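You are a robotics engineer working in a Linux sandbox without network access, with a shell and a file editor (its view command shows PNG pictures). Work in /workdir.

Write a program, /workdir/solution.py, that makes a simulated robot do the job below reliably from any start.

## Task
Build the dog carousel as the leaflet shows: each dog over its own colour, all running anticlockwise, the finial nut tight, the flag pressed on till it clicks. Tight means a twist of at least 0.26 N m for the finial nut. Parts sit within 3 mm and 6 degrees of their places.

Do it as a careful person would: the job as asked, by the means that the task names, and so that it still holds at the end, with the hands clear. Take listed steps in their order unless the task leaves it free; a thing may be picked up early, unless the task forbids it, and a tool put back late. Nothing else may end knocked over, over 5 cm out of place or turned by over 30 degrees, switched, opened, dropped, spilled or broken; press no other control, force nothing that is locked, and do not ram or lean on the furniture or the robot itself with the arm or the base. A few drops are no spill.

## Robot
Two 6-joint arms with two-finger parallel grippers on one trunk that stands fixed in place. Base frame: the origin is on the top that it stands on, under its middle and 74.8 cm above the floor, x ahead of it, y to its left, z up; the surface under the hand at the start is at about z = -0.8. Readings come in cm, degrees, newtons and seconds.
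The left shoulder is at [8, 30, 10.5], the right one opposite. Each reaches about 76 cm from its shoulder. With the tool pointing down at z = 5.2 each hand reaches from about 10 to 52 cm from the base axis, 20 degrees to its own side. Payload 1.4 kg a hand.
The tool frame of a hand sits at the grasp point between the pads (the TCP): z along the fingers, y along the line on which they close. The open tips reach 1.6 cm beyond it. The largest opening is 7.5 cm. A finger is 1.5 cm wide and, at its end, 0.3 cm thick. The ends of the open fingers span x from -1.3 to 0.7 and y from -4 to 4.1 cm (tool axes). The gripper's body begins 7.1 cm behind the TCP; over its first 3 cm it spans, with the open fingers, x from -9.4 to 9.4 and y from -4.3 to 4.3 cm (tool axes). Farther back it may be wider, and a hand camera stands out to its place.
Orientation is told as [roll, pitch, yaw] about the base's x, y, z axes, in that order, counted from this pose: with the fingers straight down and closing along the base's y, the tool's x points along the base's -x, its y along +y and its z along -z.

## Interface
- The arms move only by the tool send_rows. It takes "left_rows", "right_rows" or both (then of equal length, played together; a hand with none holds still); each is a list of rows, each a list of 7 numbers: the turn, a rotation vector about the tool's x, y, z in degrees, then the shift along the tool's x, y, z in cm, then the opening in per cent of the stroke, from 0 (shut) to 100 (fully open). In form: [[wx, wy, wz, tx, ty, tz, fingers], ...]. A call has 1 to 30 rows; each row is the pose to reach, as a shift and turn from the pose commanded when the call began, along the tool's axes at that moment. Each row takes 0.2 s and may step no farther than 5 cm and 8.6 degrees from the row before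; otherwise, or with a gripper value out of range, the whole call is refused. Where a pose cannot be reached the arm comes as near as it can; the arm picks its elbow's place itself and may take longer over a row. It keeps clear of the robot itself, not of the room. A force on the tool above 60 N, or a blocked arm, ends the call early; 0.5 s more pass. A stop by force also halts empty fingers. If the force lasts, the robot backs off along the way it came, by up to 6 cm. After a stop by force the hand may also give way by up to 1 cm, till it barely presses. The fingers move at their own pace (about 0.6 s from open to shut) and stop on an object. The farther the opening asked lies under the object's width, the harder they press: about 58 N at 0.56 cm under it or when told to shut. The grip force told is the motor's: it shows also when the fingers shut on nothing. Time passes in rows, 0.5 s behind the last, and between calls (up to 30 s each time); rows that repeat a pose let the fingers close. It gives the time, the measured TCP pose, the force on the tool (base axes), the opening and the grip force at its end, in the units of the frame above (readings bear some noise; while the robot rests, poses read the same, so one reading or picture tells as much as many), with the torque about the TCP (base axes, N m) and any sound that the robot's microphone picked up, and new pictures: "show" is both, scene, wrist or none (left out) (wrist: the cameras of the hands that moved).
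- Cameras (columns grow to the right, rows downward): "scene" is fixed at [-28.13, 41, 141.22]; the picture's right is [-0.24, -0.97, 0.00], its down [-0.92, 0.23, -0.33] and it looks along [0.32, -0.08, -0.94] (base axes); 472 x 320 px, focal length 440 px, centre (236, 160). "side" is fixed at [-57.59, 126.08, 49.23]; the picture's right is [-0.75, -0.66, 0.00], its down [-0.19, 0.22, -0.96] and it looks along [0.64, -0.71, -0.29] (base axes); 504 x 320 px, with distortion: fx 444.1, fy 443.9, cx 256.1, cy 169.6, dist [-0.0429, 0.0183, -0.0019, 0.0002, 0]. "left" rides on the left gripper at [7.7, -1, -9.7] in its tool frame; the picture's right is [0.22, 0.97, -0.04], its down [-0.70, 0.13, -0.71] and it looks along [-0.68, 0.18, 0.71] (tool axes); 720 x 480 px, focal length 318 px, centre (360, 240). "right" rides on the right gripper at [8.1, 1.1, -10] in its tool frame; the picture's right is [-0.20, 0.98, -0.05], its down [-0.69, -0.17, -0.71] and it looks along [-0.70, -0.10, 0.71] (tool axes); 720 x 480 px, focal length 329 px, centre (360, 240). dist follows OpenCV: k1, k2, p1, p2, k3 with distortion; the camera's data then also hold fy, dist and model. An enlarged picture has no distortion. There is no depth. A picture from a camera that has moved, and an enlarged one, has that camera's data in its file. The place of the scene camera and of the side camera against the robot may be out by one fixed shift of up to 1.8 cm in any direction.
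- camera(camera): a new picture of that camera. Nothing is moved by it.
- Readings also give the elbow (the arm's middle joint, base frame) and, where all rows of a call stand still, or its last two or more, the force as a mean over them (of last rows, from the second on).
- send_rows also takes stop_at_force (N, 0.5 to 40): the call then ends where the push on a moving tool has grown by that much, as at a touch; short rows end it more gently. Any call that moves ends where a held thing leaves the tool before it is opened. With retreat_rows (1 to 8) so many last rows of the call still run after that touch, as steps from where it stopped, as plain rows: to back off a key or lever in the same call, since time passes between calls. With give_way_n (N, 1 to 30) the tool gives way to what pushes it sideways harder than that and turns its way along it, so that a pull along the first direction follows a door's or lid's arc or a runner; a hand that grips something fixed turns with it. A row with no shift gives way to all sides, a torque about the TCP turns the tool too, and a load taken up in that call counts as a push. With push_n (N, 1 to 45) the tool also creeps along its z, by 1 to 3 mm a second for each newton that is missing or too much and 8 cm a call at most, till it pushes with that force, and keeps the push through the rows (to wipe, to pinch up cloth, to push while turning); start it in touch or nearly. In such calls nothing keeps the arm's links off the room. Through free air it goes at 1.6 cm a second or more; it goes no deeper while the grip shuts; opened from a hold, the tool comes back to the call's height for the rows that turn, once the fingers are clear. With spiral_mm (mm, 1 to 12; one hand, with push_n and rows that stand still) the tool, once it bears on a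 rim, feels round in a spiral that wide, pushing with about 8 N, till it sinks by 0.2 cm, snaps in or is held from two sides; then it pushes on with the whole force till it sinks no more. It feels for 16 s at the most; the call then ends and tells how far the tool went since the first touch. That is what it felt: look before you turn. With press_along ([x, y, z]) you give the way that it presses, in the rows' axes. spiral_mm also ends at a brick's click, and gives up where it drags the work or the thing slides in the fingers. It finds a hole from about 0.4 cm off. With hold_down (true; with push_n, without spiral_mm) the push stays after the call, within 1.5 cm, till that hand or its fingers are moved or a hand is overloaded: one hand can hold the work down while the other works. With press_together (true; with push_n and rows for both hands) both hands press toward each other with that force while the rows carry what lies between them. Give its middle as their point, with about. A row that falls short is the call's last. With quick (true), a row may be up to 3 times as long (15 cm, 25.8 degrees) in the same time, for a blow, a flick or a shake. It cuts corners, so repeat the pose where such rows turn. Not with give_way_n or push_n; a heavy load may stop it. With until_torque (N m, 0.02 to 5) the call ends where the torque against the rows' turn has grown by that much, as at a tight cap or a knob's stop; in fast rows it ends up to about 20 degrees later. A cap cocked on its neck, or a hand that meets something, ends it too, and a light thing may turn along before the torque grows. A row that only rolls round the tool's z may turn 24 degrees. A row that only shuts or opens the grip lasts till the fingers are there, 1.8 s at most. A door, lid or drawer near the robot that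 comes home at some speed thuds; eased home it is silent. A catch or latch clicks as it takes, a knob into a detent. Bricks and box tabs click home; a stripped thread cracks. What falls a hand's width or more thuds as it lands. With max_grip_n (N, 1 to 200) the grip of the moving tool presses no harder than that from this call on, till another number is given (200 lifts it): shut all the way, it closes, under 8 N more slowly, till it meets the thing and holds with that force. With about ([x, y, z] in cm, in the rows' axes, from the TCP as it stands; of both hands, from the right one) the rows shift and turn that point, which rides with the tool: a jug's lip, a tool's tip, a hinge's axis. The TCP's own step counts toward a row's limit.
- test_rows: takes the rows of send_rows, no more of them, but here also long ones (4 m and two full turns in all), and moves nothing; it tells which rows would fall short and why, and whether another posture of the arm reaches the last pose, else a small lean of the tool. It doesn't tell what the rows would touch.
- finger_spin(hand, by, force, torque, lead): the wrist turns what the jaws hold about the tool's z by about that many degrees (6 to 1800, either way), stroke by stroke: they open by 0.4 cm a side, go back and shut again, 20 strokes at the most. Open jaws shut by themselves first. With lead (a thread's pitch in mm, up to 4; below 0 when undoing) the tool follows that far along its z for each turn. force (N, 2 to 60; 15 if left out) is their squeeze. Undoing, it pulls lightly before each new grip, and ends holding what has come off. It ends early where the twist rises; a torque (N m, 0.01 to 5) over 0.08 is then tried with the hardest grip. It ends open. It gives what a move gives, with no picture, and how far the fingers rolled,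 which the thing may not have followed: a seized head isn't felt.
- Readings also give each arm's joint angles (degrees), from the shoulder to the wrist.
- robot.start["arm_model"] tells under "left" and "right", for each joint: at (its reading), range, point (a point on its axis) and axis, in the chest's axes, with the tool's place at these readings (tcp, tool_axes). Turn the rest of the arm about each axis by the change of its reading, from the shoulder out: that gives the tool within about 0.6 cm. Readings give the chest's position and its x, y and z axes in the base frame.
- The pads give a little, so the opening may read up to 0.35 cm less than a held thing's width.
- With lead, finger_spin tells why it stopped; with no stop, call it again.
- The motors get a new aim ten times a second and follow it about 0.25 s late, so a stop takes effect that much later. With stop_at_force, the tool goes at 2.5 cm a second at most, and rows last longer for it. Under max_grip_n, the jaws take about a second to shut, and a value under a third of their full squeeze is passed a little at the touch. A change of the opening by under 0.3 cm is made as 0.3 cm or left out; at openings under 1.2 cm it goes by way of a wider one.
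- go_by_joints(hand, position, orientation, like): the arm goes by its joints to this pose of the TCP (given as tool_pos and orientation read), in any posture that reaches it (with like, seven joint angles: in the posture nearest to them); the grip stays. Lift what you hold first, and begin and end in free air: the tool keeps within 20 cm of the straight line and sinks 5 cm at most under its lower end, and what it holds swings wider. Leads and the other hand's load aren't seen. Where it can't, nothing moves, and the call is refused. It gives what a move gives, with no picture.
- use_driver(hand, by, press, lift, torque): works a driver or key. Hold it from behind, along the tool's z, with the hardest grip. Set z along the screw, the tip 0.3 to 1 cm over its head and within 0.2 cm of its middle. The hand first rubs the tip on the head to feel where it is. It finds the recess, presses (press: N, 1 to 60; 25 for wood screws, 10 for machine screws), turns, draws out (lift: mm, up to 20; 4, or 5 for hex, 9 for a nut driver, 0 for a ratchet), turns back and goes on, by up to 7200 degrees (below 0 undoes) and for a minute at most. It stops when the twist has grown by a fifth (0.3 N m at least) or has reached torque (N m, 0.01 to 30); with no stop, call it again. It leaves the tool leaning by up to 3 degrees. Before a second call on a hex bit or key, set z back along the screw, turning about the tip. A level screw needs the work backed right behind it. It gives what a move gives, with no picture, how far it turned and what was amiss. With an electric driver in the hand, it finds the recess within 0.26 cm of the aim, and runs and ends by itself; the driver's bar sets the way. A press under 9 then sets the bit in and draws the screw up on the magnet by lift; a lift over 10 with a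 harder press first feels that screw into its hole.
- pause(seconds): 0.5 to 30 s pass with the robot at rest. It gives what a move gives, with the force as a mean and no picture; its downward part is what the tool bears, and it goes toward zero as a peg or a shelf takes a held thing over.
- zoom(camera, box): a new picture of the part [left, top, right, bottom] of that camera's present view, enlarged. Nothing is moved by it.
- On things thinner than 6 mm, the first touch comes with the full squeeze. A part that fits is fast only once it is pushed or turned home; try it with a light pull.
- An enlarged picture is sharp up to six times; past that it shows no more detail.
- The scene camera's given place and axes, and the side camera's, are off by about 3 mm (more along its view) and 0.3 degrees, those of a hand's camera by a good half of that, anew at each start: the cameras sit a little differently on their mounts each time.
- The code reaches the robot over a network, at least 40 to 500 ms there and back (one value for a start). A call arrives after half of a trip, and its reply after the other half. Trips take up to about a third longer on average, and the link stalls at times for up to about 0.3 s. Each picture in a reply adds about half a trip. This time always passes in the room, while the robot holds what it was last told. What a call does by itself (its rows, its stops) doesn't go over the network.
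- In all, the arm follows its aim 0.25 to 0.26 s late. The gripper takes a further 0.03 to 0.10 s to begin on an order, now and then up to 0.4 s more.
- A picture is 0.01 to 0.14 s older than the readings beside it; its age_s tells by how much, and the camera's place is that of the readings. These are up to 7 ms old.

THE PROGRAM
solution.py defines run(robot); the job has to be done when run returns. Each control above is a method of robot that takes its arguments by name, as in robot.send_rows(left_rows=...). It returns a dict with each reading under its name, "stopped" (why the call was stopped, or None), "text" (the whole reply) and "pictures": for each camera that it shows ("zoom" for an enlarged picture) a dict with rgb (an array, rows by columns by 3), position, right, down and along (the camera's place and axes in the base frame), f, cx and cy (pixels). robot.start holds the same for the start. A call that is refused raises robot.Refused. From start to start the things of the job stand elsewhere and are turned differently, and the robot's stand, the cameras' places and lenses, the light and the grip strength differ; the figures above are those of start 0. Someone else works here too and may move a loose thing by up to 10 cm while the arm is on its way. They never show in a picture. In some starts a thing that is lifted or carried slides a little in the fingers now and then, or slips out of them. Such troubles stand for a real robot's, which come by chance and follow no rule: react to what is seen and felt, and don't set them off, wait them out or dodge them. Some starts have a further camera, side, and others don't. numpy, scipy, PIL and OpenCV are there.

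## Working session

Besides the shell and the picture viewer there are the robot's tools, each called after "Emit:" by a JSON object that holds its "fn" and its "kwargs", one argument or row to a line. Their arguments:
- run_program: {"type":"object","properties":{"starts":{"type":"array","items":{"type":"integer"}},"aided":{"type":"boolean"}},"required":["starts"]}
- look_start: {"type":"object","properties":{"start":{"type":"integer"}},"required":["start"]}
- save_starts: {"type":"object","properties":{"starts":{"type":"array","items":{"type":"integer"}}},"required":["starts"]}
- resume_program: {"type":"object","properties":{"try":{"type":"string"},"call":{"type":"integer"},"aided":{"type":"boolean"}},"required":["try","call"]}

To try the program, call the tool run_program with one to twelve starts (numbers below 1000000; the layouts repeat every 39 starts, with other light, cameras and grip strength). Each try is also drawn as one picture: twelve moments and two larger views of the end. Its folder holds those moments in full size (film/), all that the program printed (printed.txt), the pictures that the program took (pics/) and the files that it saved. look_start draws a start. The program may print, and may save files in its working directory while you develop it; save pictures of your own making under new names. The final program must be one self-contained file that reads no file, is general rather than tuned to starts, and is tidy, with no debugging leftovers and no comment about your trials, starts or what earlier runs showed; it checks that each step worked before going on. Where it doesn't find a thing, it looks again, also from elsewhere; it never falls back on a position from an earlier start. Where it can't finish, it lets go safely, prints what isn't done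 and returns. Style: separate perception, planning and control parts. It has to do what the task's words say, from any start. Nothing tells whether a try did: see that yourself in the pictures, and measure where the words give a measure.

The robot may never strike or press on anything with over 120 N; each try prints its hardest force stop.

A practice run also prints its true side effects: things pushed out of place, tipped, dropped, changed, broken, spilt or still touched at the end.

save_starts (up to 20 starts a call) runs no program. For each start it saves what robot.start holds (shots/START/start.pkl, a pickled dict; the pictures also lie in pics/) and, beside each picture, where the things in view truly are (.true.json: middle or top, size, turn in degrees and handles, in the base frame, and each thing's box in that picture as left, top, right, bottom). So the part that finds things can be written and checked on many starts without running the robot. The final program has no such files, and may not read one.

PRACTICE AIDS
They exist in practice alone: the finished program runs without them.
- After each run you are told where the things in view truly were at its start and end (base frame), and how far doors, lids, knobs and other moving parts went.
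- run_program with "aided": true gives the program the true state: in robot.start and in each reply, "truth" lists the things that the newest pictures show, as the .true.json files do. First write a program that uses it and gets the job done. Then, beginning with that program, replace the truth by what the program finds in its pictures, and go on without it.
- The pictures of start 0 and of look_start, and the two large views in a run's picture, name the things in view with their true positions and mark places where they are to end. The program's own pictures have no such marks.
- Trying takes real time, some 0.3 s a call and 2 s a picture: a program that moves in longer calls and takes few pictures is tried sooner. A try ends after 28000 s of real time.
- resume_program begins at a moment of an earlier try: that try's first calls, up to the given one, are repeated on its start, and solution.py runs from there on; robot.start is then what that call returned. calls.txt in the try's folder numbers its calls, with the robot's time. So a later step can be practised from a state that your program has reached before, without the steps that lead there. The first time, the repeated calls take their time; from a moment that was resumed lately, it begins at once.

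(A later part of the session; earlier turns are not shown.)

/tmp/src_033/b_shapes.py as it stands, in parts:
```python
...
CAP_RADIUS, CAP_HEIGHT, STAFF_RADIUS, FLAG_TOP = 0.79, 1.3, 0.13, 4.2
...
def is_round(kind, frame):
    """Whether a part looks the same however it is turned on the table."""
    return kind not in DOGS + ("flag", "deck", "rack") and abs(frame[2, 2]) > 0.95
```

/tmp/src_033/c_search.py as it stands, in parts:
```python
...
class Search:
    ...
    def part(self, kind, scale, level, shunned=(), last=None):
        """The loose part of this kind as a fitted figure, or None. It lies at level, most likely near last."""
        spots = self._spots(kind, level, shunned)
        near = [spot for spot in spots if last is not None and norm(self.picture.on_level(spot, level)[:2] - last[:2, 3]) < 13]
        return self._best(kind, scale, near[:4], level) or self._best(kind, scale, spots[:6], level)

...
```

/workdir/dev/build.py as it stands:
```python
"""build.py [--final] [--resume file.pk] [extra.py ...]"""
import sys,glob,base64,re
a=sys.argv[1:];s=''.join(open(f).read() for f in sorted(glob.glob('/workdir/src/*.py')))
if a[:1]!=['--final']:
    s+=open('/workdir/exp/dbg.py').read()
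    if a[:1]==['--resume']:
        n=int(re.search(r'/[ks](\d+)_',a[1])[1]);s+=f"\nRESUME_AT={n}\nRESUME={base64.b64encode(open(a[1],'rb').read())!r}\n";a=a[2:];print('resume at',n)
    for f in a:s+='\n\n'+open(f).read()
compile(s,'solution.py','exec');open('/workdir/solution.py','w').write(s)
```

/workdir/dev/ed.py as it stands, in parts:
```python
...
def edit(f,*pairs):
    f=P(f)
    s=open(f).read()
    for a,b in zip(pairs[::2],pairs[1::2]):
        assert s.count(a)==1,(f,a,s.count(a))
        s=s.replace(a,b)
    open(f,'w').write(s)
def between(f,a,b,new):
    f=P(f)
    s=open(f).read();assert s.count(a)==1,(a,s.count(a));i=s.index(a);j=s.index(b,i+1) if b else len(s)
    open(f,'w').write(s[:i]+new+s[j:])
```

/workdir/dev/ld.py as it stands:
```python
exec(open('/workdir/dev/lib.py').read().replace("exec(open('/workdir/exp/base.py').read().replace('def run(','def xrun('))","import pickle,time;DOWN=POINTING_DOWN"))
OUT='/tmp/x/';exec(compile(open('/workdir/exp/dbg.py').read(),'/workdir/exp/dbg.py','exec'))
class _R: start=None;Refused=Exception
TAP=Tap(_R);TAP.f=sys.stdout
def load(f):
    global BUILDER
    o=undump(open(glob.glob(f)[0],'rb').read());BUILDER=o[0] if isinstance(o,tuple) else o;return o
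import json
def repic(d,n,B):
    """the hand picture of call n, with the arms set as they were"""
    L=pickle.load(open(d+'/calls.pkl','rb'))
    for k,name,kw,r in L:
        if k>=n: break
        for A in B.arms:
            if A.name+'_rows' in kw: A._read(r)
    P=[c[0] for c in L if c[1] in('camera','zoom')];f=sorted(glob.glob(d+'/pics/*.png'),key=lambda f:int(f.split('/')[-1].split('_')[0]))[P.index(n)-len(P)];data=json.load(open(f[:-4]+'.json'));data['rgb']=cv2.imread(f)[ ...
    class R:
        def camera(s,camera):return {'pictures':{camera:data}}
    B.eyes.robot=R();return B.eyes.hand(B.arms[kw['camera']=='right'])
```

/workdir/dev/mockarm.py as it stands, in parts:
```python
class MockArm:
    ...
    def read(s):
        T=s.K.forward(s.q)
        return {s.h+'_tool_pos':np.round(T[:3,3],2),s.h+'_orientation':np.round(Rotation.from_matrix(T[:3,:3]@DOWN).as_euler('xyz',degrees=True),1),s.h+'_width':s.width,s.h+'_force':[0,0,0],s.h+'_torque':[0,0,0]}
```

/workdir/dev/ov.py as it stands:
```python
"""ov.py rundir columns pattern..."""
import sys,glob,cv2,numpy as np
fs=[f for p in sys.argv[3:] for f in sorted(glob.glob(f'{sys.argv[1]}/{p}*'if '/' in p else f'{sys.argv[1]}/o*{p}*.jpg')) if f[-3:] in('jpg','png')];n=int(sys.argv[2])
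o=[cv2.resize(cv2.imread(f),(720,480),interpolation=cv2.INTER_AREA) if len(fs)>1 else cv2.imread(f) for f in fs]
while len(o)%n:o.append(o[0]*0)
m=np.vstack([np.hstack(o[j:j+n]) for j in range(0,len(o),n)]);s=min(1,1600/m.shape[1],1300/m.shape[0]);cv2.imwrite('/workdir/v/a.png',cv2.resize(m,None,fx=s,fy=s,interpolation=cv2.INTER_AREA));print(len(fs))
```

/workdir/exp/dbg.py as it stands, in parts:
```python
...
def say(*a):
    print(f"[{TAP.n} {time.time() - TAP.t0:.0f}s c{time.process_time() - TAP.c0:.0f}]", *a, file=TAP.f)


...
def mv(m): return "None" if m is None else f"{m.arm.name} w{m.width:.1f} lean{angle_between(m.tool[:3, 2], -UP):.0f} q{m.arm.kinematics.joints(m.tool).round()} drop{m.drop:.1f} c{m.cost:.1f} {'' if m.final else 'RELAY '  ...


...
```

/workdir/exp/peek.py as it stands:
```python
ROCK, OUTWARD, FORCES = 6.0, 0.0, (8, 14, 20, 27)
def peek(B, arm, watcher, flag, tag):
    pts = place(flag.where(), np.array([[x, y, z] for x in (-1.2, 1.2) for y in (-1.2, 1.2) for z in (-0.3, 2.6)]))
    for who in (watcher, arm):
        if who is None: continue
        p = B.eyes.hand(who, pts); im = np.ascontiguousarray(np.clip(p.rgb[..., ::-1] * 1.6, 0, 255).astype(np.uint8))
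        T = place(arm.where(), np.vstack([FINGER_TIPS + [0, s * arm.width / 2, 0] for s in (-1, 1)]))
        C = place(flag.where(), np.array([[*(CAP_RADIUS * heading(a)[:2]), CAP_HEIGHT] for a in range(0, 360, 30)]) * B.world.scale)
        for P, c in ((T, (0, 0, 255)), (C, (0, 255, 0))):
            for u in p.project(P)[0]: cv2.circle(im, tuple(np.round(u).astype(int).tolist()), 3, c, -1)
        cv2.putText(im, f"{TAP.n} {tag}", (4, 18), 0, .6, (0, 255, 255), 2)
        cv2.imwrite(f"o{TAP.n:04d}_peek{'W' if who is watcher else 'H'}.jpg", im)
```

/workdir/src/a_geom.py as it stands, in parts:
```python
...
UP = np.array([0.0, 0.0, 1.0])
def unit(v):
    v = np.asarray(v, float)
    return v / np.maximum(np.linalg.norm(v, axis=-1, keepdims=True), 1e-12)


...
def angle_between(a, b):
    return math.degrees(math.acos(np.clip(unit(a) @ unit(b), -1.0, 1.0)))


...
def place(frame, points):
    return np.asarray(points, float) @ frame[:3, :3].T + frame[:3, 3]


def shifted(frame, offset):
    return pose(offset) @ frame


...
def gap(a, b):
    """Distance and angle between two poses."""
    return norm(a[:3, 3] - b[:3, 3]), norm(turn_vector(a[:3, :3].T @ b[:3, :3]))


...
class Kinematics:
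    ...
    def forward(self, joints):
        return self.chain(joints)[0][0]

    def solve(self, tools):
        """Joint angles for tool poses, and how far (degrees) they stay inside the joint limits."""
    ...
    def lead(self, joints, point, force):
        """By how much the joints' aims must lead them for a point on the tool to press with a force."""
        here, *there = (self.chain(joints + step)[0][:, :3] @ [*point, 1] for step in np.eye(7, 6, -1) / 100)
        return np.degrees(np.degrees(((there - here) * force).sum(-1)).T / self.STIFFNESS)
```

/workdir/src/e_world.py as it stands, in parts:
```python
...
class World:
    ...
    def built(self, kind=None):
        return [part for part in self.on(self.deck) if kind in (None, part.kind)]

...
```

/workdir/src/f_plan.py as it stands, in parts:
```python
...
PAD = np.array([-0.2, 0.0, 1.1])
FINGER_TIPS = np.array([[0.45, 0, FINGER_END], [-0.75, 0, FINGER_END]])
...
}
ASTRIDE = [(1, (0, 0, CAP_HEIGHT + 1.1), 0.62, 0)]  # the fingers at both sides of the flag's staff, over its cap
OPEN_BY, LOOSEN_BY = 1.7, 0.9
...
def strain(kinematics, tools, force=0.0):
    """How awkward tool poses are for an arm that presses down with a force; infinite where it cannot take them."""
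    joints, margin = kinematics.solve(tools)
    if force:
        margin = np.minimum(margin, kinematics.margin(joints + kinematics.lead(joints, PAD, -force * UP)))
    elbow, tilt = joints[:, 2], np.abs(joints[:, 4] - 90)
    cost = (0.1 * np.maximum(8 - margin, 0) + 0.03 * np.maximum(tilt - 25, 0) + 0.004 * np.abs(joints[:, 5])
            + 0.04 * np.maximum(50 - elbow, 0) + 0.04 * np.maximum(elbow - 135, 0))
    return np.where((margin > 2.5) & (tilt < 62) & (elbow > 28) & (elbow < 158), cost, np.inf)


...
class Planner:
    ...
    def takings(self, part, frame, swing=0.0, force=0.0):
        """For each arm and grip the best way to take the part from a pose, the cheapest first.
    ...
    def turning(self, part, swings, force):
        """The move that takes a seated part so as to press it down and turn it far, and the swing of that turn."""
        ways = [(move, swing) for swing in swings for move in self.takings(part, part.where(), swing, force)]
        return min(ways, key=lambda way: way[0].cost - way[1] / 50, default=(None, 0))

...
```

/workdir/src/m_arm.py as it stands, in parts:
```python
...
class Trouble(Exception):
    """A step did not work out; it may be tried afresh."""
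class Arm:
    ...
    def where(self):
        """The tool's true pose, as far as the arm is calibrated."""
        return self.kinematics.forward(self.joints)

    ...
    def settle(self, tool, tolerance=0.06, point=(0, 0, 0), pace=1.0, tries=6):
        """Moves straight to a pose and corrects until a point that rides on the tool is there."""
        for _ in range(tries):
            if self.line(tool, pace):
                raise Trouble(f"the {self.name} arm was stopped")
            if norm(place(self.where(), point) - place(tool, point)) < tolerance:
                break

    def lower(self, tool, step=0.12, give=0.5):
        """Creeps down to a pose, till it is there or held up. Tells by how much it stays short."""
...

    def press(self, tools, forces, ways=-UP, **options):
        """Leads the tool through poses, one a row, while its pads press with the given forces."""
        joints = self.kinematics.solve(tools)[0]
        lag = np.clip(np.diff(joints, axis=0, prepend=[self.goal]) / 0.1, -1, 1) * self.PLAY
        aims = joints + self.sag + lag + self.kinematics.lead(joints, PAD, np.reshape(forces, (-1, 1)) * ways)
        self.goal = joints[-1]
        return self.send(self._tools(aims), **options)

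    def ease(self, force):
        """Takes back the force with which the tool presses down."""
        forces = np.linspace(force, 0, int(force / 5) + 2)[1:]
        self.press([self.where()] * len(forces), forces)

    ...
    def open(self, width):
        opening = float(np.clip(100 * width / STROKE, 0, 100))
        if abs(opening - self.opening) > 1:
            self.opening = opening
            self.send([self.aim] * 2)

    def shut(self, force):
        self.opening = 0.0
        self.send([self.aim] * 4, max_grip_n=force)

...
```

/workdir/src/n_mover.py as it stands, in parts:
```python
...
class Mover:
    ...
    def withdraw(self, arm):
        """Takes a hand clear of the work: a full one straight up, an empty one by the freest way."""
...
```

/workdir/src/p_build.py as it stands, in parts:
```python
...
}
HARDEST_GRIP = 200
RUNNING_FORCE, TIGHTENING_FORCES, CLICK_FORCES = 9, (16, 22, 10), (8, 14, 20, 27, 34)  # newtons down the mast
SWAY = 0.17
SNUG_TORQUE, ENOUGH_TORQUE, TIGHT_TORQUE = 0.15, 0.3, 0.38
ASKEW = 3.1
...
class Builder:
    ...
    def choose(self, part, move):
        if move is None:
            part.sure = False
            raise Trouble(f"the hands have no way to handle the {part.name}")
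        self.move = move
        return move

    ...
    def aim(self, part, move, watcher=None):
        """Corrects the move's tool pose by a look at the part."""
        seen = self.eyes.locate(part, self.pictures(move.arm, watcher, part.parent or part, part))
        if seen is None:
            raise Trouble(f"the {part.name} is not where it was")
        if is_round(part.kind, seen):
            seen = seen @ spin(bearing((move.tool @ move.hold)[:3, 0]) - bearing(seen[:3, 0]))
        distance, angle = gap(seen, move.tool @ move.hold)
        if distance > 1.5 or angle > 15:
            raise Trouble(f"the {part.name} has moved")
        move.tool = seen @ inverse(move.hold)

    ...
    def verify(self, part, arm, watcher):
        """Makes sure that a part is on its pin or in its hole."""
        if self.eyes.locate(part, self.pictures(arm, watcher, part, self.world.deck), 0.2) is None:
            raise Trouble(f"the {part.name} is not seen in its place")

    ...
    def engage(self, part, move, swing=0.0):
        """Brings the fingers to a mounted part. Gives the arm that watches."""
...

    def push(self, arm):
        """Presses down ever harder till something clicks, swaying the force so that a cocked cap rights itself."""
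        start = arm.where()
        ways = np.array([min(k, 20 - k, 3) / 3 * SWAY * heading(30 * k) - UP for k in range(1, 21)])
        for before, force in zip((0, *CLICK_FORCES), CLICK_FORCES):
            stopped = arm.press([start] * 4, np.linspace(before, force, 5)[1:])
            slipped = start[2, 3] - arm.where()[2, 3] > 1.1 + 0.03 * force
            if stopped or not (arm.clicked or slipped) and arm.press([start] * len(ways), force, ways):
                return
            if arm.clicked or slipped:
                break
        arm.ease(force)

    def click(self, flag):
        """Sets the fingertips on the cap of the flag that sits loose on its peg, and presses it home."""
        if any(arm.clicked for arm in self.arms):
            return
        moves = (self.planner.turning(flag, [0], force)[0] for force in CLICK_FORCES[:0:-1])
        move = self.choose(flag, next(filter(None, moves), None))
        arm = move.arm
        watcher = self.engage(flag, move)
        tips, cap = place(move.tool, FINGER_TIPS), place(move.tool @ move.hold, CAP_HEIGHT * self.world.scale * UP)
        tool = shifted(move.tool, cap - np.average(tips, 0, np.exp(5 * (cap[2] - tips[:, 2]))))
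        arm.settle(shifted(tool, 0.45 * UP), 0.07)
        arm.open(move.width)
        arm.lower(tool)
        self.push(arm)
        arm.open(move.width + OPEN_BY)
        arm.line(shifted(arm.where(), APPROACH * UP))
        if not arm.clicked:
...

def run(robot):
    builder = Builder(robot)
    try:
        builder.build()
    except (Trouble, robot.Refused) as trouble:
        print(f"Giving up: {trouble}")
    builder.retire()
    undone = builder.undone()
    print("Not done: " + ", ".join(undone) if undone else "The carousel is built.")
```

```bash
cd /workdir && export OMP_NUM_THREADS=1; for d in runs/02[79]* runs/03[0-6]*; do if [ -f $d/log.txt ] && grep -q "ADVANCE flag deck\|heard: snap" $d/log.txt; then echo "$(grep -E '\] look ' $d/log.txt | tail -1 | grep -oE '[-0-9.]+%') $(grep -oE 'scale [0-9.]+' $d/log.txt | tail -1) ${d:5} $(grep 'plan flag' $d/log.txt | tail -1 | grep -oE 'w[0-9.]+ lean[0-9]+') $(grep -A1 'heard: snap' $d/log.txt | tail -1 | sed -E 's/^\[([0-9]+) [0-9]+s c[0-9]+\]//; s/  +/ /g; s/\[ /[/g; s/ \]/]/g; s/ T\[.*//') ni=$(grep -c 'has not clicked' $d/log.txt)"; fi; done | sort -k3,3; dev/lg runs/033_start27 "plan flag|press|>|TROUBLE|lower" 120 | awk '$1>1500' | grep -v "press [0-9] \|press 14\|press 20" | tail -50
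```

```text
0.00% scale 0.923 036_start29 w0.6 lean28  press 34 F[1.7 -0.6 27.8] ni=0
0.00% scale 0.926 036_start32 w0.6 lean34  press 34 F[-0.5 -0.2 27.9] ni=0
0.00% scale 0.927 036_start33 w0.6 lean32  ni=6
0.00% scale 0.929 032_start12 w0.6 lean35  press 8 F[0.3 0.4 7.1] ni=0
0.00% scale 0.930 031_start10 w0.6 lean28  press 36 F[2.4 -3.2 33.9] ni=0
0.00% scale 0.930 036_start62 w0.6 lean40  press 0 F[0.4 0.7 -3.] ni=4
0.00% scale 0.933 033_start17 w0.6 lean28  press 0 F[1.5 -0.2 6.9] ni=0
0.00% scale 0.935 031_start11 w0.6 lean40  press 6 F[2.7 6.2 8.5] ni=0
0.00% scale 0.938 036_start31 w0.6 lean40  press 14 F[2.2 2.6 15.3] ni=0
0.00% scale 0.939 036_start28 w0.6 lean41  press 20 F[0.9 0.7 17.7] ni=0
0.00% scale 0.942 033_start26 w0.6 lean34  press 34 F[1. 1.2 31.1] ni=0
0.00% scale 0.943 036_start25 w0.6 lean28  press 34 F[-2.7 -0.4 25.8] ni=0
0.00% scale 0.951 030_start5 w0.6 lean35  press 9 F[-3. 0.9 3.7] ni=0
0.00% scale 0.955 030_start1 w0.6 lean40  press 39 F[-0.6 2.2 33.7] ni=0
0.00% scale 0.956 032_start16 w0.6 lean35  ni=0
0.00% scale 0.956 033_start16 w0.6 lean35  press 20 F[0.6 -0.5 19.8] ni=0
0.00% scale 0.958 032_start19 w0.6 lean35  ni=0
0.00% scale 0.959 032_start0 w0.6 lean40  lower 16 calls, short 0.11 F[0.2 -0.2 1.4] ni=0
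0.00% scale 0.961 031_start14 w0.6 lean34  press 30 F[0. 0.3 25.1] ni=0
0.00% scale 0.963 032_start15 w0.6 lean40  ni=0
0.00% scale 0.966 031_start4 w0.6 lean34  press 24 F[-1.9 -0.8 18.7] ni=0
0.00% scale 0.970 033_start27   lower 8 calls, short 0.24 F[2.9 -2. 6.9] ni=7
0.00% scale 0.971 031_start8 w0.6 lean40  press 42 F[-1.4 0.6 4.] ni=0
0.00% scale 0.973 036_start30 w0.6 lean40  press 34 F[-0.6 0.5 29.3] ni=0
0.00% scale 0.973 036_start34 w0.6 lean29  press 20 F[2.2 0.1 19.2] ni=0
0.00% scale 0.976 033_start24 w0.6 lean34  press 8 F[2.4 -1.3 8.2] ni=0
0.00% scale 0.978 031_start3 w0.6 lean40  press 39 F[-1.9 -1.5 5.9] ni=0
0.00% scale 0.980 032_start2 w0.6 lean40  ni=0
0.00% scale 0.982 033_start20 w0.6 lean41  press 27 F[-1. 0.4 21.9] ni=0
0.00% scale 0.984 032_start18 w0.6 lean40  ni=0
0.00% scale 0.985 032_start7 w0.6 lean40  ni=0
0.00% scale 0.994 031_start6 w0.6 lean40  press 15 F[-0.4 0.7 14.4] ni=0
0.00% scale 0.995 033_start22 w0.6 lean46  press 14 F[0.3 1.5 13.5] ni=0
0.00% scale 1.005 036_start21 w0.6 lean40  press 20 F[-0.7 -1.1 15.2] ni=0
0.00% scale 1.006 033_start13 w0.6 lean40  press 14 F[0.5 0.5 14.7] ni=0
  027_start9 w1.5 lean40  press 16 F[1. -1.1 14.5] ni=3
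  029_start9 w0.6 lean40  press 15 F[0.3 -1. 12.] ni=0
1807 press 34 F[.5 -.9 28.6] T[-.22 -.31 .] err[. -.46 .33 -1.33] 
1808 press 34 F[-.3 . 27.5] T[-.34 -.4 .08] err[.21 -.37 .46 -1.33] 
1813 !! TROUBLE the flag has not clicked
1815 plan flag [40.49 3.81 19.77]y141t0.3 left w0.6 lean35 q[39. 13. 72. 62. 98. 12.] drop0.0 c1.6 
1842 lower 9 calls, short .31 F[-.3 -.6 3.]
1849 press 27 F[1.4 -1.1 24.2] T[-.13 -.13 .03] err[-.09 -.3 .21 -1.13] 
1850 press 27 F[3.1 -2.1 26.4] T[-.17 -.13 -.03] err[-.2 -.35 .17 -1.13] 
1851 press 34 F[-.6 1.1 27.9] T[-.26 -.3 -.04] err[-.15 -.36 .23 -1.27] 
1852 press 34 F[-2.4 1.5 26.3] T[-.28 -.38 .03] err[.04 -.32 .28 -1.23] 
1857 !! TROUBLE the flag has not clicked
1859 plan flag [40.53 3.85 19.78]y141t0.8 left w0.6 lean35 q[33. 13. 73. 61. 79. -17.] drop0.0 c1.9 
1886 lower 9 calls, short .36 F[5.8 -3.5 6.8]
1893 press 27 F[2.8 -1.5 24.3] T[-.18 -.29 -.01] err[.01 -.23 .24 -1.2] 
1894 press 27 F[3.4 -1.6 26.] T[-.03 -.23 -.02] err[.11 -.13 .35 -1.17] 
1895 press 34 F[-2.8 .9 25.4] T[-.16 -.4 -.05] err[-.08 -.27 .29 -1.34] 
1896 press 34 F[-.1 -.9 28.8] T[-.28 -.48 .] err[.17 -.2 .4 -1.34] 
1901 !! TROUBLE the flag has not clicked
1903 plan flag [40.46 3.78 19.77]y143t0.5 left w0.6 lean35 q[39. 13. 73. 61. 100. 15.] drop0.0 c3.1 
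1927 lower 8 calls, short .34 F[-.7 .2 1.]
1934 press 27 F[-.1 .5 22.2] T[-.17 -.26 -.04] err[-.19 -.39 .08 -1.09] 
1935 press 27 F[-1.1 .5 21.] T[-.29 -.29 .08] err[.11 -.27 .25 -1.11] 
1936 press 34 F[2.2 -2.6 30.5] T[-.25 -.41 -.02] err[.07 -.33 .29 -1.23] 
1937 press 34 F[-.9 1.3 28.8] T[-.37 -.4 .04] err[.1 -.35 .28 -1.24] 
1942 !! TROUBLE the flag has not clicked
1944 plan flag [40.58 3.86 19.78]y140t1.0 left w0.6 lean36 q[33. 13. 73. 61. 78. -18.] drop0.0 c3.4 
1968 lower 10 calls, short .31 F[.1 -.5 1.3]
1975 press 27 F[-.8 .1 20.6] T[-.25 -.26 .01] err[-.21 -.24 .22 -1.17] 
1976 press 27 F[.1 -.4 20.8] T[-.2 -.24 .05] err[.04 -.16 .36 -1.18] 
1977 press 34 F[3.9 -2.4 31.8] T[-.23 -.42 -.02] err[.05 -.26 .35 -1.3] 
1978 press 34 F[3.3 -3.2 31.6] T[-.08 -.28 .05] err[.1 -.22 .42 -1.28] 
1983 !! TROUBLE the flag has not clicked
1985 plan flag [40.51 3.77 19.78]y143t0.9 left w0.6 lean42 q[40. 6. 84. 50. 101. 14.] drop0.0 c4.6 
2009 lower 8 calls, short .29 F[.3 -.8 1.7]
2016 press 27 F[3.3 -3.1 25.6] T[-.2 -.21 -.01] err[-.19 -.37 .14 -1.21] 
2017 press 27 F[.1 .4 22.] T[-.31 -.36 .03] err[.18 -.31 .19 -1.25] 
2018 > send_rows stops so far: 1 | stopped in row 4 (left hand): the arm was blocked (hand on something outside); the co
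2018 press 34 F[. . 1.8] T[-.12 -.06 .02] err[.59 .71 -.63 .44] stopped in row 4 (left hand): the arm was blocked (hand 
2022 !! TROUBLE the flag has not clicked
2024 plan flag [40.55 3.87 19.79]y142t0.5 left w0.6 lean29 q[34. 21. 60. 73. 81. -17.] drop0.0 c5.1 
2051 lower 8 calls, short .30 F[1.8 -.3 1.9]
2058 press 27 F[2.6 -2.8 26.] T[-.07 -.16 .01] err[.05 -.23 .45 -1.2] 
2060 press 27 F[-7.3 4.4 -4.1] T[-.11 -.13 .02] err[.09 -.05 .27 -.24] out of reach
2064 !! TROUBLE the flag has not clicked
2066 plan flag [40.42 3.82 19.78]y144t0.5 None
2066 !! TROUBLE the hands have no way to handle the flag
2072 plan flag [40.52 3.83 19.73]y146t0.9 None
2072 !! TROUBLE the hands have no way to handle the flag
2077 plan flag [40.59 3.85 19.82]y141t0.7 None
2077 !! TROUBLE the hands have no way to handle the flag
2079 !! TROUBLE the flag could not be mounted
```

```bash
cd /workdir && export OMP_NUM_THREADS=1; cat > exp/flag3.py <<'E'
def click(self, flag):
    if any(arm.clicked for arm in self.arms): return
    ms = self.planner.takings(flag, flag.where(), 0, 30)
    for m in ms: say(mv(m))
    move = self.choose(flag, min(ms, key=lambda m: abs(angle_between(m.tool[:3, 2], -UP) - 28) + m.cost))
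    arm = move.arm
    watcher = self.engage(flag, move)
    tips, cap = place(move.tool, FINGER_TIPS), place(move.tool @ move.hold, CAP_HEIGHT * self.world.scale * UP)
    tool = shifted(move.tool, cap - np.average(tips, 0, np.exp(5 * (cap[2] - tips[:, 2]))))
    out = unit(np.cross(tool[:3, 1], UP))
    tool = shifted(tool, -0.2 * out)
    arm.settle(shifted(tool, 0.55 * UP), 0.07)
    arm.open(0.4)
    arm.lower(tool)
    start = arm.where()
    for force in range(3, 58, 3):
        if arm.press([start] * 2, [force - 1.5, force]) or arm.clicked: break
        if force in (12, 24, 36): peek(self, arm, watcher, flag, f"{force} N")
    peek(self, arm, watcher, flag, f"{force} N")
    raise KeyboardInterrupt
Builder.click = click
E
python dev/build.py --resume runs/036_start33/k1651_flag.pk exp/peek.py exp/flag3.py
```

```text
resume at 1651
```

Emit:
{"fn": "resume_program", "kwargs": {
  "try": "036_start33",
  "call": 1651,
  "aided": true
}}

```text
start 33: the program ran to its end; ended at 2627 s after 44 calls; force stops 0; side effects: carousel flag is still touched; picture: runs/039_start33/film.png
truly, at the start (base frame, cm): carousel deck middle [34.3, 20.6, 8.4], turned -67.0 degrees; column foot middle [21.7, 34.1, -0.1], turned 78.0 degrees; carousel column middle [15.3, 41.2, 3.9], turned 57.0 degrees; carousel ceiling middle [37.8, 39.2, 0.9], turned -98.0 degrees; striped carousel roof middle [44.0, 4.0, 1.7], turned -80.0 degrees; carousel pole middle [21.2, 46.5, 5.4], turned 95.0 degrees; red card dog middle [25.8, 7.8, 0.8], turned 9.0 degrees; carousel pole middle [22.6, 43.3, 5.4], turned 142.0 degrees; orange card dog middle [8.7, 16.5, 0.8], turned -145.0 degrees; carousel pole middle [24.0, 40.0, 5.4], turned -123.0 degrees;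 yellow card dog middle [47.1, 30.3, 0.8], turned 132.0 degrees; carousel pole middle [24.4, 47.9, 5.4], turned -16.0 degrees; green card dog middle [6.5, 8.3, 0.8], turned 178.0 degrees; carousel pole middle [25.8, 44.7, 5.4], turned 120.0 degrees; blue card dog middle [18.0, -0.4, 0.8], turned 97.0 degrees; carousel pole middle [27.2, 41.4, 5.4], turned -130.0 degrees
truly, at the end (base frame, cm): carousel deck middle [34.2, 20.4, 8.4], turned -67.0 degrees; column foot middle [34.2, 20.4, 1.9], turned -34.0 degrees; carousel column middle [34.2, 20.4, 6.9], turned -54.0 degrees; carousel ceiling middle [34.2, 20.4, 11.7], turned -135.0 degrees; striped carousel roof middle [34.2, 20.4, 13.9], turned -73.0 degrees; carousel pole middle [39.0, 22.8, 5.5], turned 5.0 degrees; red card dog middle [29.4, 18.0, 4.3], turned -67.0 degrees; carousel pole middle [29.4, 18.1, 5.5], turned -56.0 degrees; orange card dog middle [33.7, 15.1, 4.3], turned -6.0 degrees; carousel pole middle [29.8, 23.4, 5.5], turned 175.0 degrees; yellow card dog middle [38.7, 17.5, 4.3], turned 53.0 degrees; carousel pole middle [38.6, 17.4, 5.5], turned -104.0 degrees; green card dog middle [39.0, 22.9, 4.3], turned 112.0 degrees; carousel pole middle [33.6, 15.1, 5.5], turned 1.0 degrees; blue card dog middle [34.4, 25.8, 4.3], turned 172.0 degrees; carousel pole middle [34.6, 25.7, 5.5], turned -115.0 degrees
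calls 1695 wall 98 cpu 7 MB 221
```

```bash
cd /workdir && export OMP_NUM_THREADS=1; dev/lg runs/039_start33 "lean|press|>|TROUBLE|lower|shut " 130; python dev/ov.py runs/039_start33 4 peekW peekH
```

```text
1651 left w0.6 lean40 q[24. -18. 106. 55. 103. 16.] drop0.0 c1.0 
1651 left w0.6 lean34 q[29. -6. 92. 73. 117. 50.] drop0.0 c1.2 
1651 left w0.6 lean32 q[43. -12. 106. 73. 119. -115.] drop0.0 c1.6 
1651 left w0.6 lean46 q[32. -19. 108. 54. 119. 32.] drop0.0 c1.7 
1651 plan flag [34.46 21.1 18.98]y40t0.4 left w0.6 lean32 q[43. -12. 106. 73. 119. -115.] drop0.0 c1.6 
1673 lower 4 calls, short .17 F[.2 -1.1 1.]
1674 press 3 F[-.7 -1.3 2.7] T[.01 -.12 .08] err[-.1 -.03 -.04 -.07] 
1675 press 6 F[-.1 .2 5.4] T[.03 -.14 .01] err[-.2 -.1 -.16 -.21] 
1676 press 9 F[. -.5 8.1] T[.08 -.03 .05] err[-.14 -.13 -.09 -.3] 
1677 press 12 F[-.2 .4 10.6] T[.03 -.03 -.02] err[-.23 -.23 -.11 -.39] 
1680 press 15 F[.7 .6 12.3] T[.04 .01 -.03] err[-.38 -.27 -.12 -.48] 
1681 press 18 F[.4 -.7 15.8] T[.09 -.07 .03] err[-.37 -.26 -.14 -.61] 
1682 press 21 F[1.7 -2.2 17.3] T[.06 -.19 .03] err[-.31 -.27 -.13 -.93] 
1683 press 24 F[.9 .9 18.9] T[-.04 -.18 .] err[-.41 -.33 -.18 -1.04] 
1686 press 27 F[1.7 -.6 21.5] T[.12 -.16 .05] err[-.41 -.34 -.15 -1.11] 
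1687 press 30 F[1.9 .2 23.9] T[.06 -.18 .] err[-.61 -.37 -.2 -1.16] 
1688 press 33 F[1.3 -1.5 28.] T[.08 -.14 .04] err[-.56 -.35 -.15 -1.21] 
1689 press 36 F[1.5 1.5 28.9] T[.08 -.24 .01] err[-.61 -.4 -.19 -1.27] 
1692 press 39 F[2.1 1.6 31.5] T[.12 -.23 .06] err[-.61 -.45 -.2 -1.33] 
1693 > send_rows heard: snap
1693 press 42 F[2.1 .2 36.7] T[-.02 -.24 -.03] err[-.67 -.48 -.3 -1.42] 
8
```

View /workdir/v/a.png

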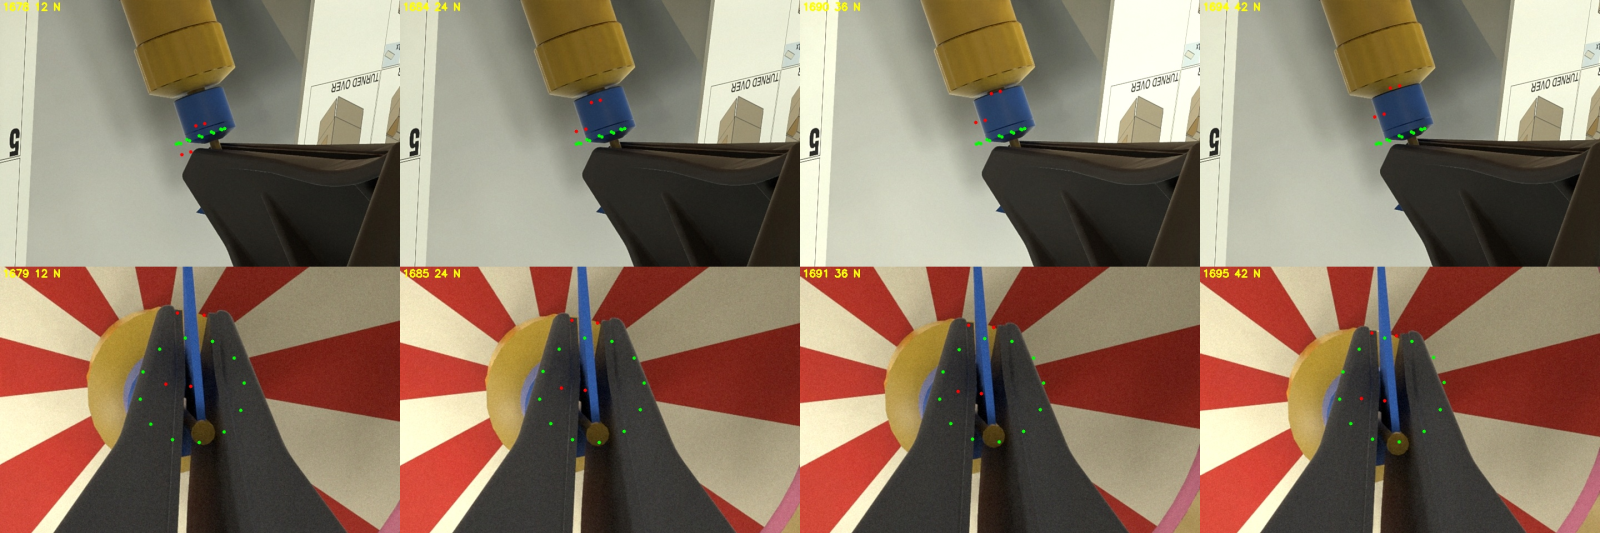

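```bash
cd /workdir && export OMP_NUM_THREADS=1; cat > /tmp/a.py <<'E'
exec(open('/workdir/dev/ld.py').read())
B=load('runs/036_start33/k1651_flag.pk');K=B.arms[0].kinematics;print(K.limits.T)
for tag,q,F in [('33 ok34,blk sway',[24,-18,106,55,103,16],34),('27 blk',[40,6,84,50,101,14],34),('9 ok',[6,-24,112,54,103,23],40),('33 ok',[43,-12,106,73,119,-115],42),('30 ok34',[19,-11,97,55,103,19],34),('l28',[14,16,67,65,89,3],52),('l22',[19,-3,87,74,90,-1],52),('rev',[43,-12,106,73,119,-115],52)]:
    q=np.array([q],float);L=K.lead(q,PAD,-F*UP);print(tag,L[0].round(1),np.round(gap(K.forward(q[0]),K.forward(q[0]+L[0])),1))
E
python /tmp/a.py; for r in 031_start3 031_start8 030_start1; do dev/lg runs/$r "plan flag" | tail -1; done; grep -h "blocked" runs/036_start33/log.txt | head -1 | cut -c1-400
sed -i 's/    arm.open(0.4)/    arm.open(0.62)/; s/    arm.lower(tool)/    arm.shut(200)/; s/-0.2 \* out/0.0 * out/; s/- 28) + m.cost/- 34) + m.cost/' exp/flag3.py; python dev/build.py --resume runs/036_start33/k1651_flag.pk exp/peek.py exp/flag3.py
```

```text
[[-148.  -88.    2.  -88.    2. -118.]
 [ 173.  118.  175.   88.  178.  118.]]
33 ok34,blk sway [ 0.   6.7  8.8 22.8 -4.4  0.1] [14.4 38.5]
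27 blk [ 0.   9.7  9.1 25.  -3.5 -0.1] [17.4 44. ]
9 ok [ 0.   7.3 10.5 28.1 -4.2 -0.7] [17.1 46.3]
33 ok [  0.    7.7   9.4  15.4 -27.8  -0. ] [15.9 42.6]
30 ok34 [ 0.   7.6  8.9 24.4 -4.  -0.3] [15.3 41.2]
l28 [ 0.  15.  12.4 28.8  1.5 -0.5] [19.1 56.2]
l22 [ 0.  10.3 10.8 16.1 -0.1  0.1] [11.8 37.2]
rev [  0.    9.5  11.6  19.1 -34.5  -0. ] [19.1 52.6]
1466 plan flag [40.66 52.46 19.93]y100 left w0.6 lean40 q[-24. 10. 77. 60. 112. 23.] drop0.0 c1.4 
1516 plan flag [40.41 21.64 19.73]y63 left w0.6 lean40 q[22. -. 89. 60. 114. 33.] drop0.0 c1.2 
1608 plan flag [33.34 47.86 19.34]y122t0.8 left w0.6 lean40 q[-21. -2. 90. 72. 124. 47.] drop0.0 c1.8 
[1686 4460s c546]   > send_rows stops so far: 1 | stopped in row 7 (left hand): the arm was blocked (hand on something outside); the commanded pose is now the measured one
resume at 1651
```

Emit:
{"fn": "resume_program", "kwargs": {
  "try": "036_start33",
  "call": 1651,
  "aided": true
}}

```text
start 33: the program ran to its end; ended at 2625 s after 41 calls; force stops 0; side effects: carousel flag is still touched; picture: runs/040_start33/film.png
truly, at the start (base frame, cm): carousel deck middle [34.3, 20.6, 8.4], turned -67.0 degrees; column foot middle [21.7, 34.1, -0.1], turned 78.0 degrees; carousel column middle [15.3, 41.2, 3.9], turned 57.0 degrees; carousel ceiling middle [37.8, 39.2, 0.9], turned -98.0 degrees; striped carousel roof middle [44.0, 4.0, 1.7], turned -80.0 degrees; carousel pole middle [21.2, 46.5, 5.4], turned 95.0 degrees; red card dog middle [25.8, 7.8, 0.8], turned 9.0 degrees; carousel pole middle [22.6, 43.3, 5.4], turned 142.0 degrees; orange card dog middle [8.7, 16.5, 0.8], turned -145.0 degrees; carousel pole middle [24.0, 40.0, 5.4], turned -123.0 degrees; yellow card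 dog middle [47.1, 30.3, 0.8], turned 132.0 degrees; carousel pole middle [24.4, 47.9, 5.4], turned -16.0 degrees; green card dog middle [6.5, 8.3, 0.8], turned 178.0 degrees; carousel pole middle [25.8, 44.7, 5.4], turned 120.0 degrees; blue card dog middle [18.0, -0.4, 0.8], turned 97.0 degrees; carousel pole middle [27.2, 41.4, 5.4], turned -130.0 degrees
truly, at the end (base frame, cm): carousel deck middle [34.2, 20.4, 8.4], turned -67.0 degrees; column foot middle [34.2, 20.4, 1.9], turned -34.0 degrees; carousel column middle [34.2, 20.4, 6.9], turned -54.0 degrees; carousel ceiling middle [34.2, 20.4, 11.7], turned -135.0 degrees; striped carousel roof middle [34.2, 20.4, 13.9], turned -73.0 degrees; carousel pole middle [39.0, 22.8, 5.5], turned 5.0 degrees; red card dog middle [29.4, 18.0, 4.3], turned -67.0 degrees; carousel pole middle [29.4, 18.1, 5.5], turned -56.0 degrees; orange card dog middle [33.7, 15.2, 4.3], turned -6.0 degrees; carousel pole middle [29.8, 23.4, 5.5], turned 175.0 degrees; yellow card dog middle [38.7, 17.5, 4.3], turned 53.0 degrees; carousel pole middle [38.6, 17.4, 5.5], turned -104.0 degrees; green card dog middle [39.0, 22.9, 4.3], turned 112.0 degrees; carousel pole middle [33.6, 15.1, 5.5], turned 1.0 degrees; blue card dog middle [34.4, 25.8, 4.3], turned 172.0 degrees; carousel pole middle [34.6, 25.7, 5.5], turned -115.0 degrees
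calls 1692 wall 126 cpu 9 MB 221
```

```bash
cd /workdir && export OMP_NUM_THREADS=1; dev/lg runs/040_start33 "plan|press|>|TROUBLE|lower|shut " 130; python dev/ov.py runs/040_start33 4 peekW peekH
```

```text
1651 plan flag [34.46 21.1 18.98]y40t0.4 left w0.6 lean34 q[29. -6. 92. 73. 117. 50.] drop0.0 c1.2 
1670 shut .19 53.2
1671 press 3 F[-2. 2.5 -.5] T[-.04 -.11 -.05] err[.16 -. -. -.1] 
1672 press 6 F[-2.2 4.1 .2] T[-.01 -.11 .] err[.07 -.02 -.02 -.17] 
1673 press 9 F[1.4 -.3 8.5] T[. -.12 .02] err[.01 -.04 -.01 -.22] 
1674 press 12 F[-1.6 1.1 8.6] T[.05 -.25 -.01] err[.03 -.13 -.07 -.3] 
1677 press 15 F[.1 .5 12.] T[.06 -.24 .] err[.04 -.19 -.01 -.33] 
1678 press 18 F[-.3 1.3 14.6] T[.07 -.28 .01] err[.05 -.24 .03 -.38] 
1679 press 21 F[. 1.8 17.] T[.04 -.2 -.11] err[-.04 -.22 -.06 -.49] 
1680 press 24 F[1. 1.4 19.4] T[. -.32 -.07] err[.04 -.28 -.03 -.91] 
1683 press 27 F[1.3 .6 21.6] T[-.1 -.38 -.02] err[-. -.29 -.03 -.95] 
1684 press 30 F[1.3 .4 23.9] T[-.04 -.4 -.06] err[-. -.31 -.07 -.99] 
1685 press 33 F[-.4 .6 25.5] T[.13 -.39 .03] err[.05 -.31 .02 -1.03] 
1686 press 36 F[.3 2. 26.1] T[.13 -.35 -.04] err[.01 -.34 -. -1.08] 
1689 press 39 F[3.8 -.2 32.7] T[.15 -.37 .01] err[-.09 -.37 -.07 -1.12] 
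1690 > send_rows heard: snap
1690 press 42 F[2.7 -.1 34.5] T[.19 -.59 .03] err[.16 -.35 .01 -1.23] 
8
```

View /workdir/v/a.png

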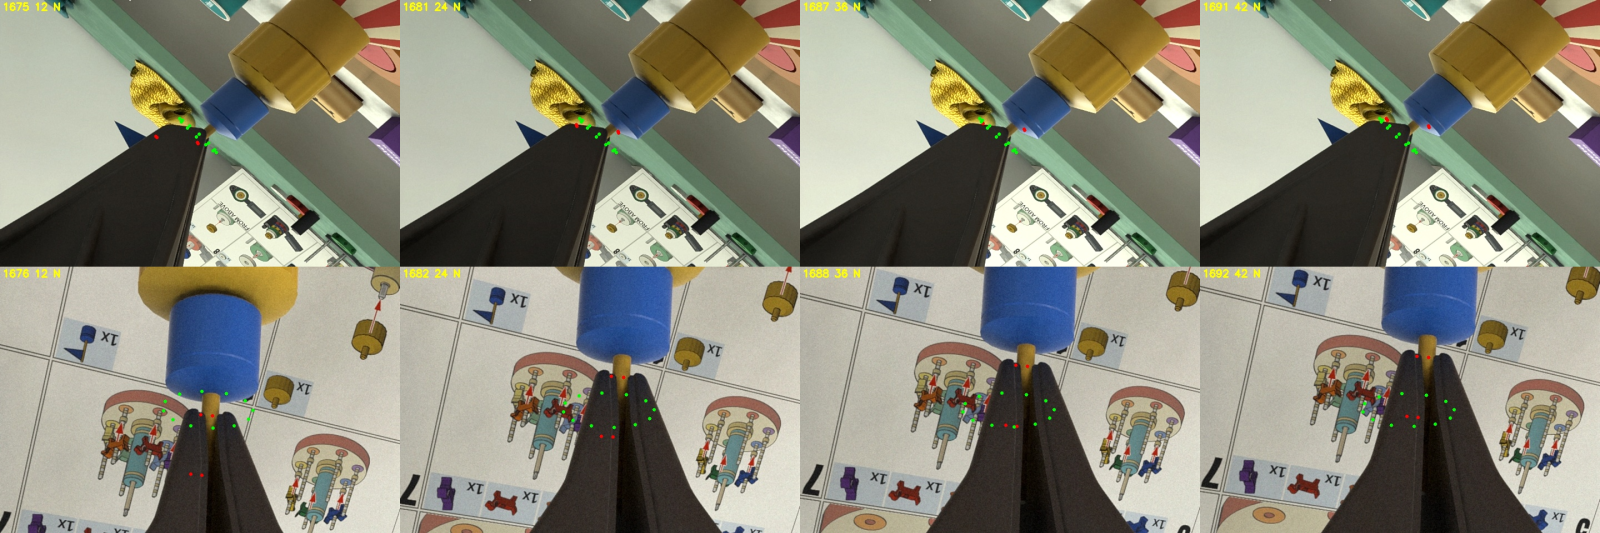

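```bash
cd /workdir && export OMP_NUM_THREADS=1; rm -rf /tmp/src_036; cp -r src /tmp/src_036; cat > /tmp/e.py <<'E'
exec(open('/workdir/dev/ed.py').read())
between('p_build.py', '    def push(self, arm):', '\n\ndef run(robot):', '''    def push(self, arm):
        """Presses down ever harder till something clicks or slips; a little along the fingers, to spare the wrist."""
        start = arm.where()
        way = start[:3, 2] * [SLANT, SLANT, 0] - UP
        for force in range(3, HARDEST_PUSH + 1, 3):
            if arm.press([start] * 2, [force - 1.5, force], way):
                return
            if arm.clicked or gap(start, arm.where())[0] > 1.2 + 0.03 * force:
                break
        arm.ease(force, way)

    def click(self, flag):
        """Takes the flag that sits loose on its peg by the foot of its staff, and presses it home."""
        if any(arm.clicked for arm in self.arms):
            return
        moves = (self.planner.turning(flag, [0], share * HARDEST_PUSH)[0] for share in (0.65, 0.45, 0.25))
        move = self.choose(flag, next(filter(None, moves), None))
        arm = move.arm
        watcher = self.engage(flag, move)
        tips, foot = place(move.tool, FINGER_TIPS), place(move.tool @ move.hold, (CAP_HEIGHT * self.world.scale + 0.5) * UP)
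        arm.settle(shifted(move.tool, foot - np.average(tips, 0, np.exp(5 * (foot[2] - tips[:, 2])))), 0.07, tries=4)
        arm.shut(HARDEST_GRIP)
        self.push(arm)
        arm.open(move.width + OPEN_BY)
        self.mover.withdraw(arm)
        if not arm.clicked:
            self.verify(flag, arm, watcher)
            raise Trouble("the flag has not clicked")
''')
edit('p_build.py','''HARDEST_GRIP = 200
RUNNING_FORCE, TIGHTENING_FORCES, CLICK_FORCES = 9, (16, 22, 10), (8, 14, 20, 27, 34)  # newtons down the mast
SWAY = 0.17
''','''HARDEST_GRIP = 200
RUNNING_FORCE, TIGHTENING_FORCES, HARDEST_PUSH = 9, (16, 22, 10), 54  # newtons down the mast
SLANT = 0.25
''','''        if is_round(part.kind, seen):''','''        if is_round(part.kind, seen) or part in self.world.built("flag"):''')
edit('m_arm.py','''    def press(self, tools, forces, ways=-UP, **options):''','''    def press(self, tools, forces, way=-UP, **options):''','(-1, 1)) * ways)','(-1, 1)) * way)',
'''    def ease(self, force):
        """Takes back the force with which the tool presses down."""''','''    def ease(self, force, way=-UP):
        """Takes back the force with which the tool presses."""''','* len(forces), forces)','* len(forces), forces, way)')
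edit('f_plan.py','''ASTRIDE = [(1, (0, 0, CAP_HEIGHT + 1.1), 0.62, 0)]  # the fingers at both sides of the flag's staff, over its cap''',
'''ASTRIDE = [(1, (0, 0, CAP_HEIGHT + 1.2), 1.2, 0)]  # the fingers at both sides of the flag's staff and pennant''',
'''    joints, margin = kinematics.solve(tools)
    if force:
        margin = np.minimum(margin, kinematics.margin(joints + kinematics.lead(joints, PAD, -force * UP)))
''','''    joints, margin = kinematics.solve(tools)
    lead = kinematics.lead(joints, PAD, -force * UP) if force else 0 * joints
    margin = np.minimum(margin, kinematics.margin(joints + lead))
''','''+ 0.04 * np.maximum(elbow - 135, 0))''','''+ 0.04 * np.maximum(elbow - 135, 0)
            + 0.15 * np.maximum(np.abs(lead).max(1) - 16, 0))''')
E
python /tmp/e.py; cat src/n_mover.py; grep -n "def way_out" -A28 src/d_space.py; grep -n "def built" -A3 src/e_world.py
```

```text
# ======================================================================================
# Control: both arms on their ways
# ======================================================================================

SLIM = 1.5  # opening of an idle hand


class Mover:
    """Brings the arms from place to place, clear of the work and of each other."""

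    def __init__(self, world, planner, arms):
        self.world, self.planner, self.arms = world, planner, arms

    def other(self, arm):
        return self.arms[arm is self.arms[0]]

    def space(self, arm, beside=None):
        """The arm's free space, with the other arm as it stands or in the given postures."""
        other, held = self.other(arm), self.world.on(arm)
        load = spheres_of(held[0].kind, held[0].frame, self.world.scale) if held else None
        more = [block for joints in ([other.joints] if beside is None else beside)
                for block in other.body.blocks(joints)]
        return self.planner.space(arm, arm.width, load=load, more=more + self.world.clutter)

    def rise(self, arm):
        """Takes a hand straight up and folds the arm."""
        tool, route = arm.where(), []
        across = unit(np.cross(tool[:3, 3] - arm.kinematics.base, UP))
        for height in np.arange(2.0, 31.0 - tool[2, 3], 2.0):
            joints, margin = arm.kinematics.solve([shifted(turned_about(tool, tool[:3, 3], lean * across), height * UP)
                                                   for lean in range(0, 80, 2)])
            route.append(joints[(margin > 2).argmax()])
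        self.go(arm, route + [np.append(arm.joints[0], FOLDED)])

    def go(self, arm, route, pace=3.5):
        stopped = arm.follow(route, pace)
        if stopped:
            raise Trouble(f"the {arm.name} arm was stopped: {stopped}")

    def park(self, arm, drawback=lambda joints: 0):
        """Takes an arm to that free parking posture which has the least drawback."""
        space = self.space(arm)
        self.travel(arm, min(parkings(arm), key=lambda joints: (-space.clearance(joints, 1.0)[0], drawback(joints))), False)

    def make_room(self, arm, postures, anyway=False):
        """Parks the other arm if it is in the way of these postures."""
        other = self.other(arm)

        def hindrance(joints):
            return 2 - Space(arm.body, other.body.blocks(joints), -np.inf, arm.width).gaps(postures, 2.0)[:, 2:].min()

        if anyway or hindrance(other.joints):
            self.park(other, hindrance)

    def travel(self, arm, joints, may_park=True, wanted=2.0):
        if np.abs(joints - arm.joints).max() < 0.05:
            return
        direct = np.linspace(arm.joints, joints, 12)[2:]
        if may_park:
            self.make_room(arm, direct)
        if arm.kinematics.margin(joints) < 0 or self.space(arm).clearance(joints)[0] < -ARM_GAP / 2:
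            raise Trouble(f"the {arm.name} arm cannot go there")
        route = self.space(arm).path(arm.joints, joints, wanted, 150)
        if route is None and may_park:
            self.make_room(arm, direct, True)
        route = route or self.space(arm).path(arm.joints, joints, 1.0)
        if route is None:
            raise Trouble(f"the {arm.name} arm has no free way")
        self.go(arm, route[1:])

    def withdraw(self, arm):
        """Takes a hand clear of the work: a full one straight up, an empty one by the freest way."""
        x, _, z = arm.where()[:3, :3].T
        slants = [unit(heading(angle) + rise * UP) for rise in (2, 0.6, 0.1) for angle in range(0, 360, 45)]
        directions = [UP] if self.world.on(arm) else [UP, unit(UP - 2 * z), -z, unit(-x - z), unit(x - z), *slants]
        space = self.space(arm, [])
        space.girth = -np.inf
        if space.clearance(arm.joints)[0] < 1.3 and len(route := space.way_out(arm.joints, directions)):
            self.go(arm, route, 1.2)

    def ready(self, arm, width):
        """Sets the opening of an empty hand, where the fingers meet nothing."""
        if not self.world.on(arm):
            self.withdraw(arm)
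            arm.open(width)

    def viewpoint(self, arm, point, marks, shunned, beside=None):
        self.ready(arm, SLIM)
        blocks = self.planner.stands() + self.world.blocks()
        return watch_posture(arm, self.space(arm, beside), blocks, self.other(arm).screen(), point, marks, shunned)

    def take_up(self, arm, joints):
        """Brings an arm into a posture from which to look. Gives the arm, or None if it cannot get there."""
        try:
            if joints is not None:
                self.travel(arm, joints, False)
                return arm
        except Trouble:
            pass
        return None

    def watcher(self, arm, point, marks, postures, shunned=()):
        """Brings the other arm's camera to bear on a point at which this arm works. Gives that arm, or None."""
        other = self.other(arm)
        return self.take_up(other, self.viewpoint(other, point, marks, [arm.eye(), *shunned], postures)[0])

    def look(self, marks, shunned=()):
        """Brings a hand camera to bear on some points, not from where it has been. Gives that arm, or None."""
        point = np.append(marks[:, :2].mean(0), marks[:, 2].max())
        arm, idle = self.planner.nearest(pose(point))
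        self.park(idle)
        joints, cost = self.viewpoint(arm, point, marks, shunned)
        if cost > 3 + len(shunned):
            self.park(arm)
            other_joints, other_cost = self.viewpoint(idle, point, marks, shunned)
            if other_cost < cost:
                arm, joints = idle, other_joints
        return self.take_up(arm, joints)
222:    def way_out(self, start, directions, wanted=1.5):
223-        """Joint waypoints along the direction that leads into the open while coming the least nearer to anything."""
224-        tool, ways = self.kinematics.forward(start), []
225-        for rank, direction in enumerate(directions):
226-            route = self.kinematics.solve([shifted(tool, far * direction) for far in np.arange(0, 22, 0.5)])[0]
227-            route = np.clip(route, *self.kinematics.limits.T)
228-            gaps = self.gaps(route, wanted)
229-            count = gaps.min(1).argmax() + 1
230-            nearing = (np.minimum(gaps[0], 0.4) - gaps[:count]).max()
231-            ways.append((10 * max(nearing, 0.1) - gaps[count - 1].min() + 0.01 * (count + rank), route[1:count]))
232-        return min(ways, key=lambda way: way[0])[1]
233-
234-    def _raised(self, joints, lift):
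235-        limits = self.kinematics.limits
236-        return np.clip(joints + lift * np.array([0, -0.7, 0.0, 0.3, 0, 0]), limits[:, 0] + 3, limits[:, 1] - 3)
237-
238-    def _grown(self, start, goal, free, tries):
239-        random = np.random.default_rng(0)
240-        low = np.minimum(np.minimum(start, goal), [min(start[0], goal[0]) - 25, -50, 40, -10, 45, -100])
241-        high = np.maximum(np.maximum(start, goal), [max(start[0], goal[0]) + 25, 30, 140, 86, 135, 100])
242-        low, high = np.maximum(low, self.kinematics.limits[:, 0]), np.minimum(high, self.kinematics.limits[:, 1])
243-        trees = [[[start]], [[goal]]]
244-        for attempt in range(tries):
245-            own, other = trees[attempt % 2], trees[1 - attempt % 2]
246-            target = random.uniform(low, high)
247-            branch = min(own, key=lambda b: norm(b[-1] - target))
248-            step = target - branch[-1]
249-            new = branch[-1] + step * min(1.0, random.uniform(8, 50) / norm(step))
250-            if not free(branch[-1], new):
88:    def built(self, kind=None):
89-        return [part for part in self.on(self.deck) if kind in (None, part.kind)]
90-
91-    def blocks(self, without=None):
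```

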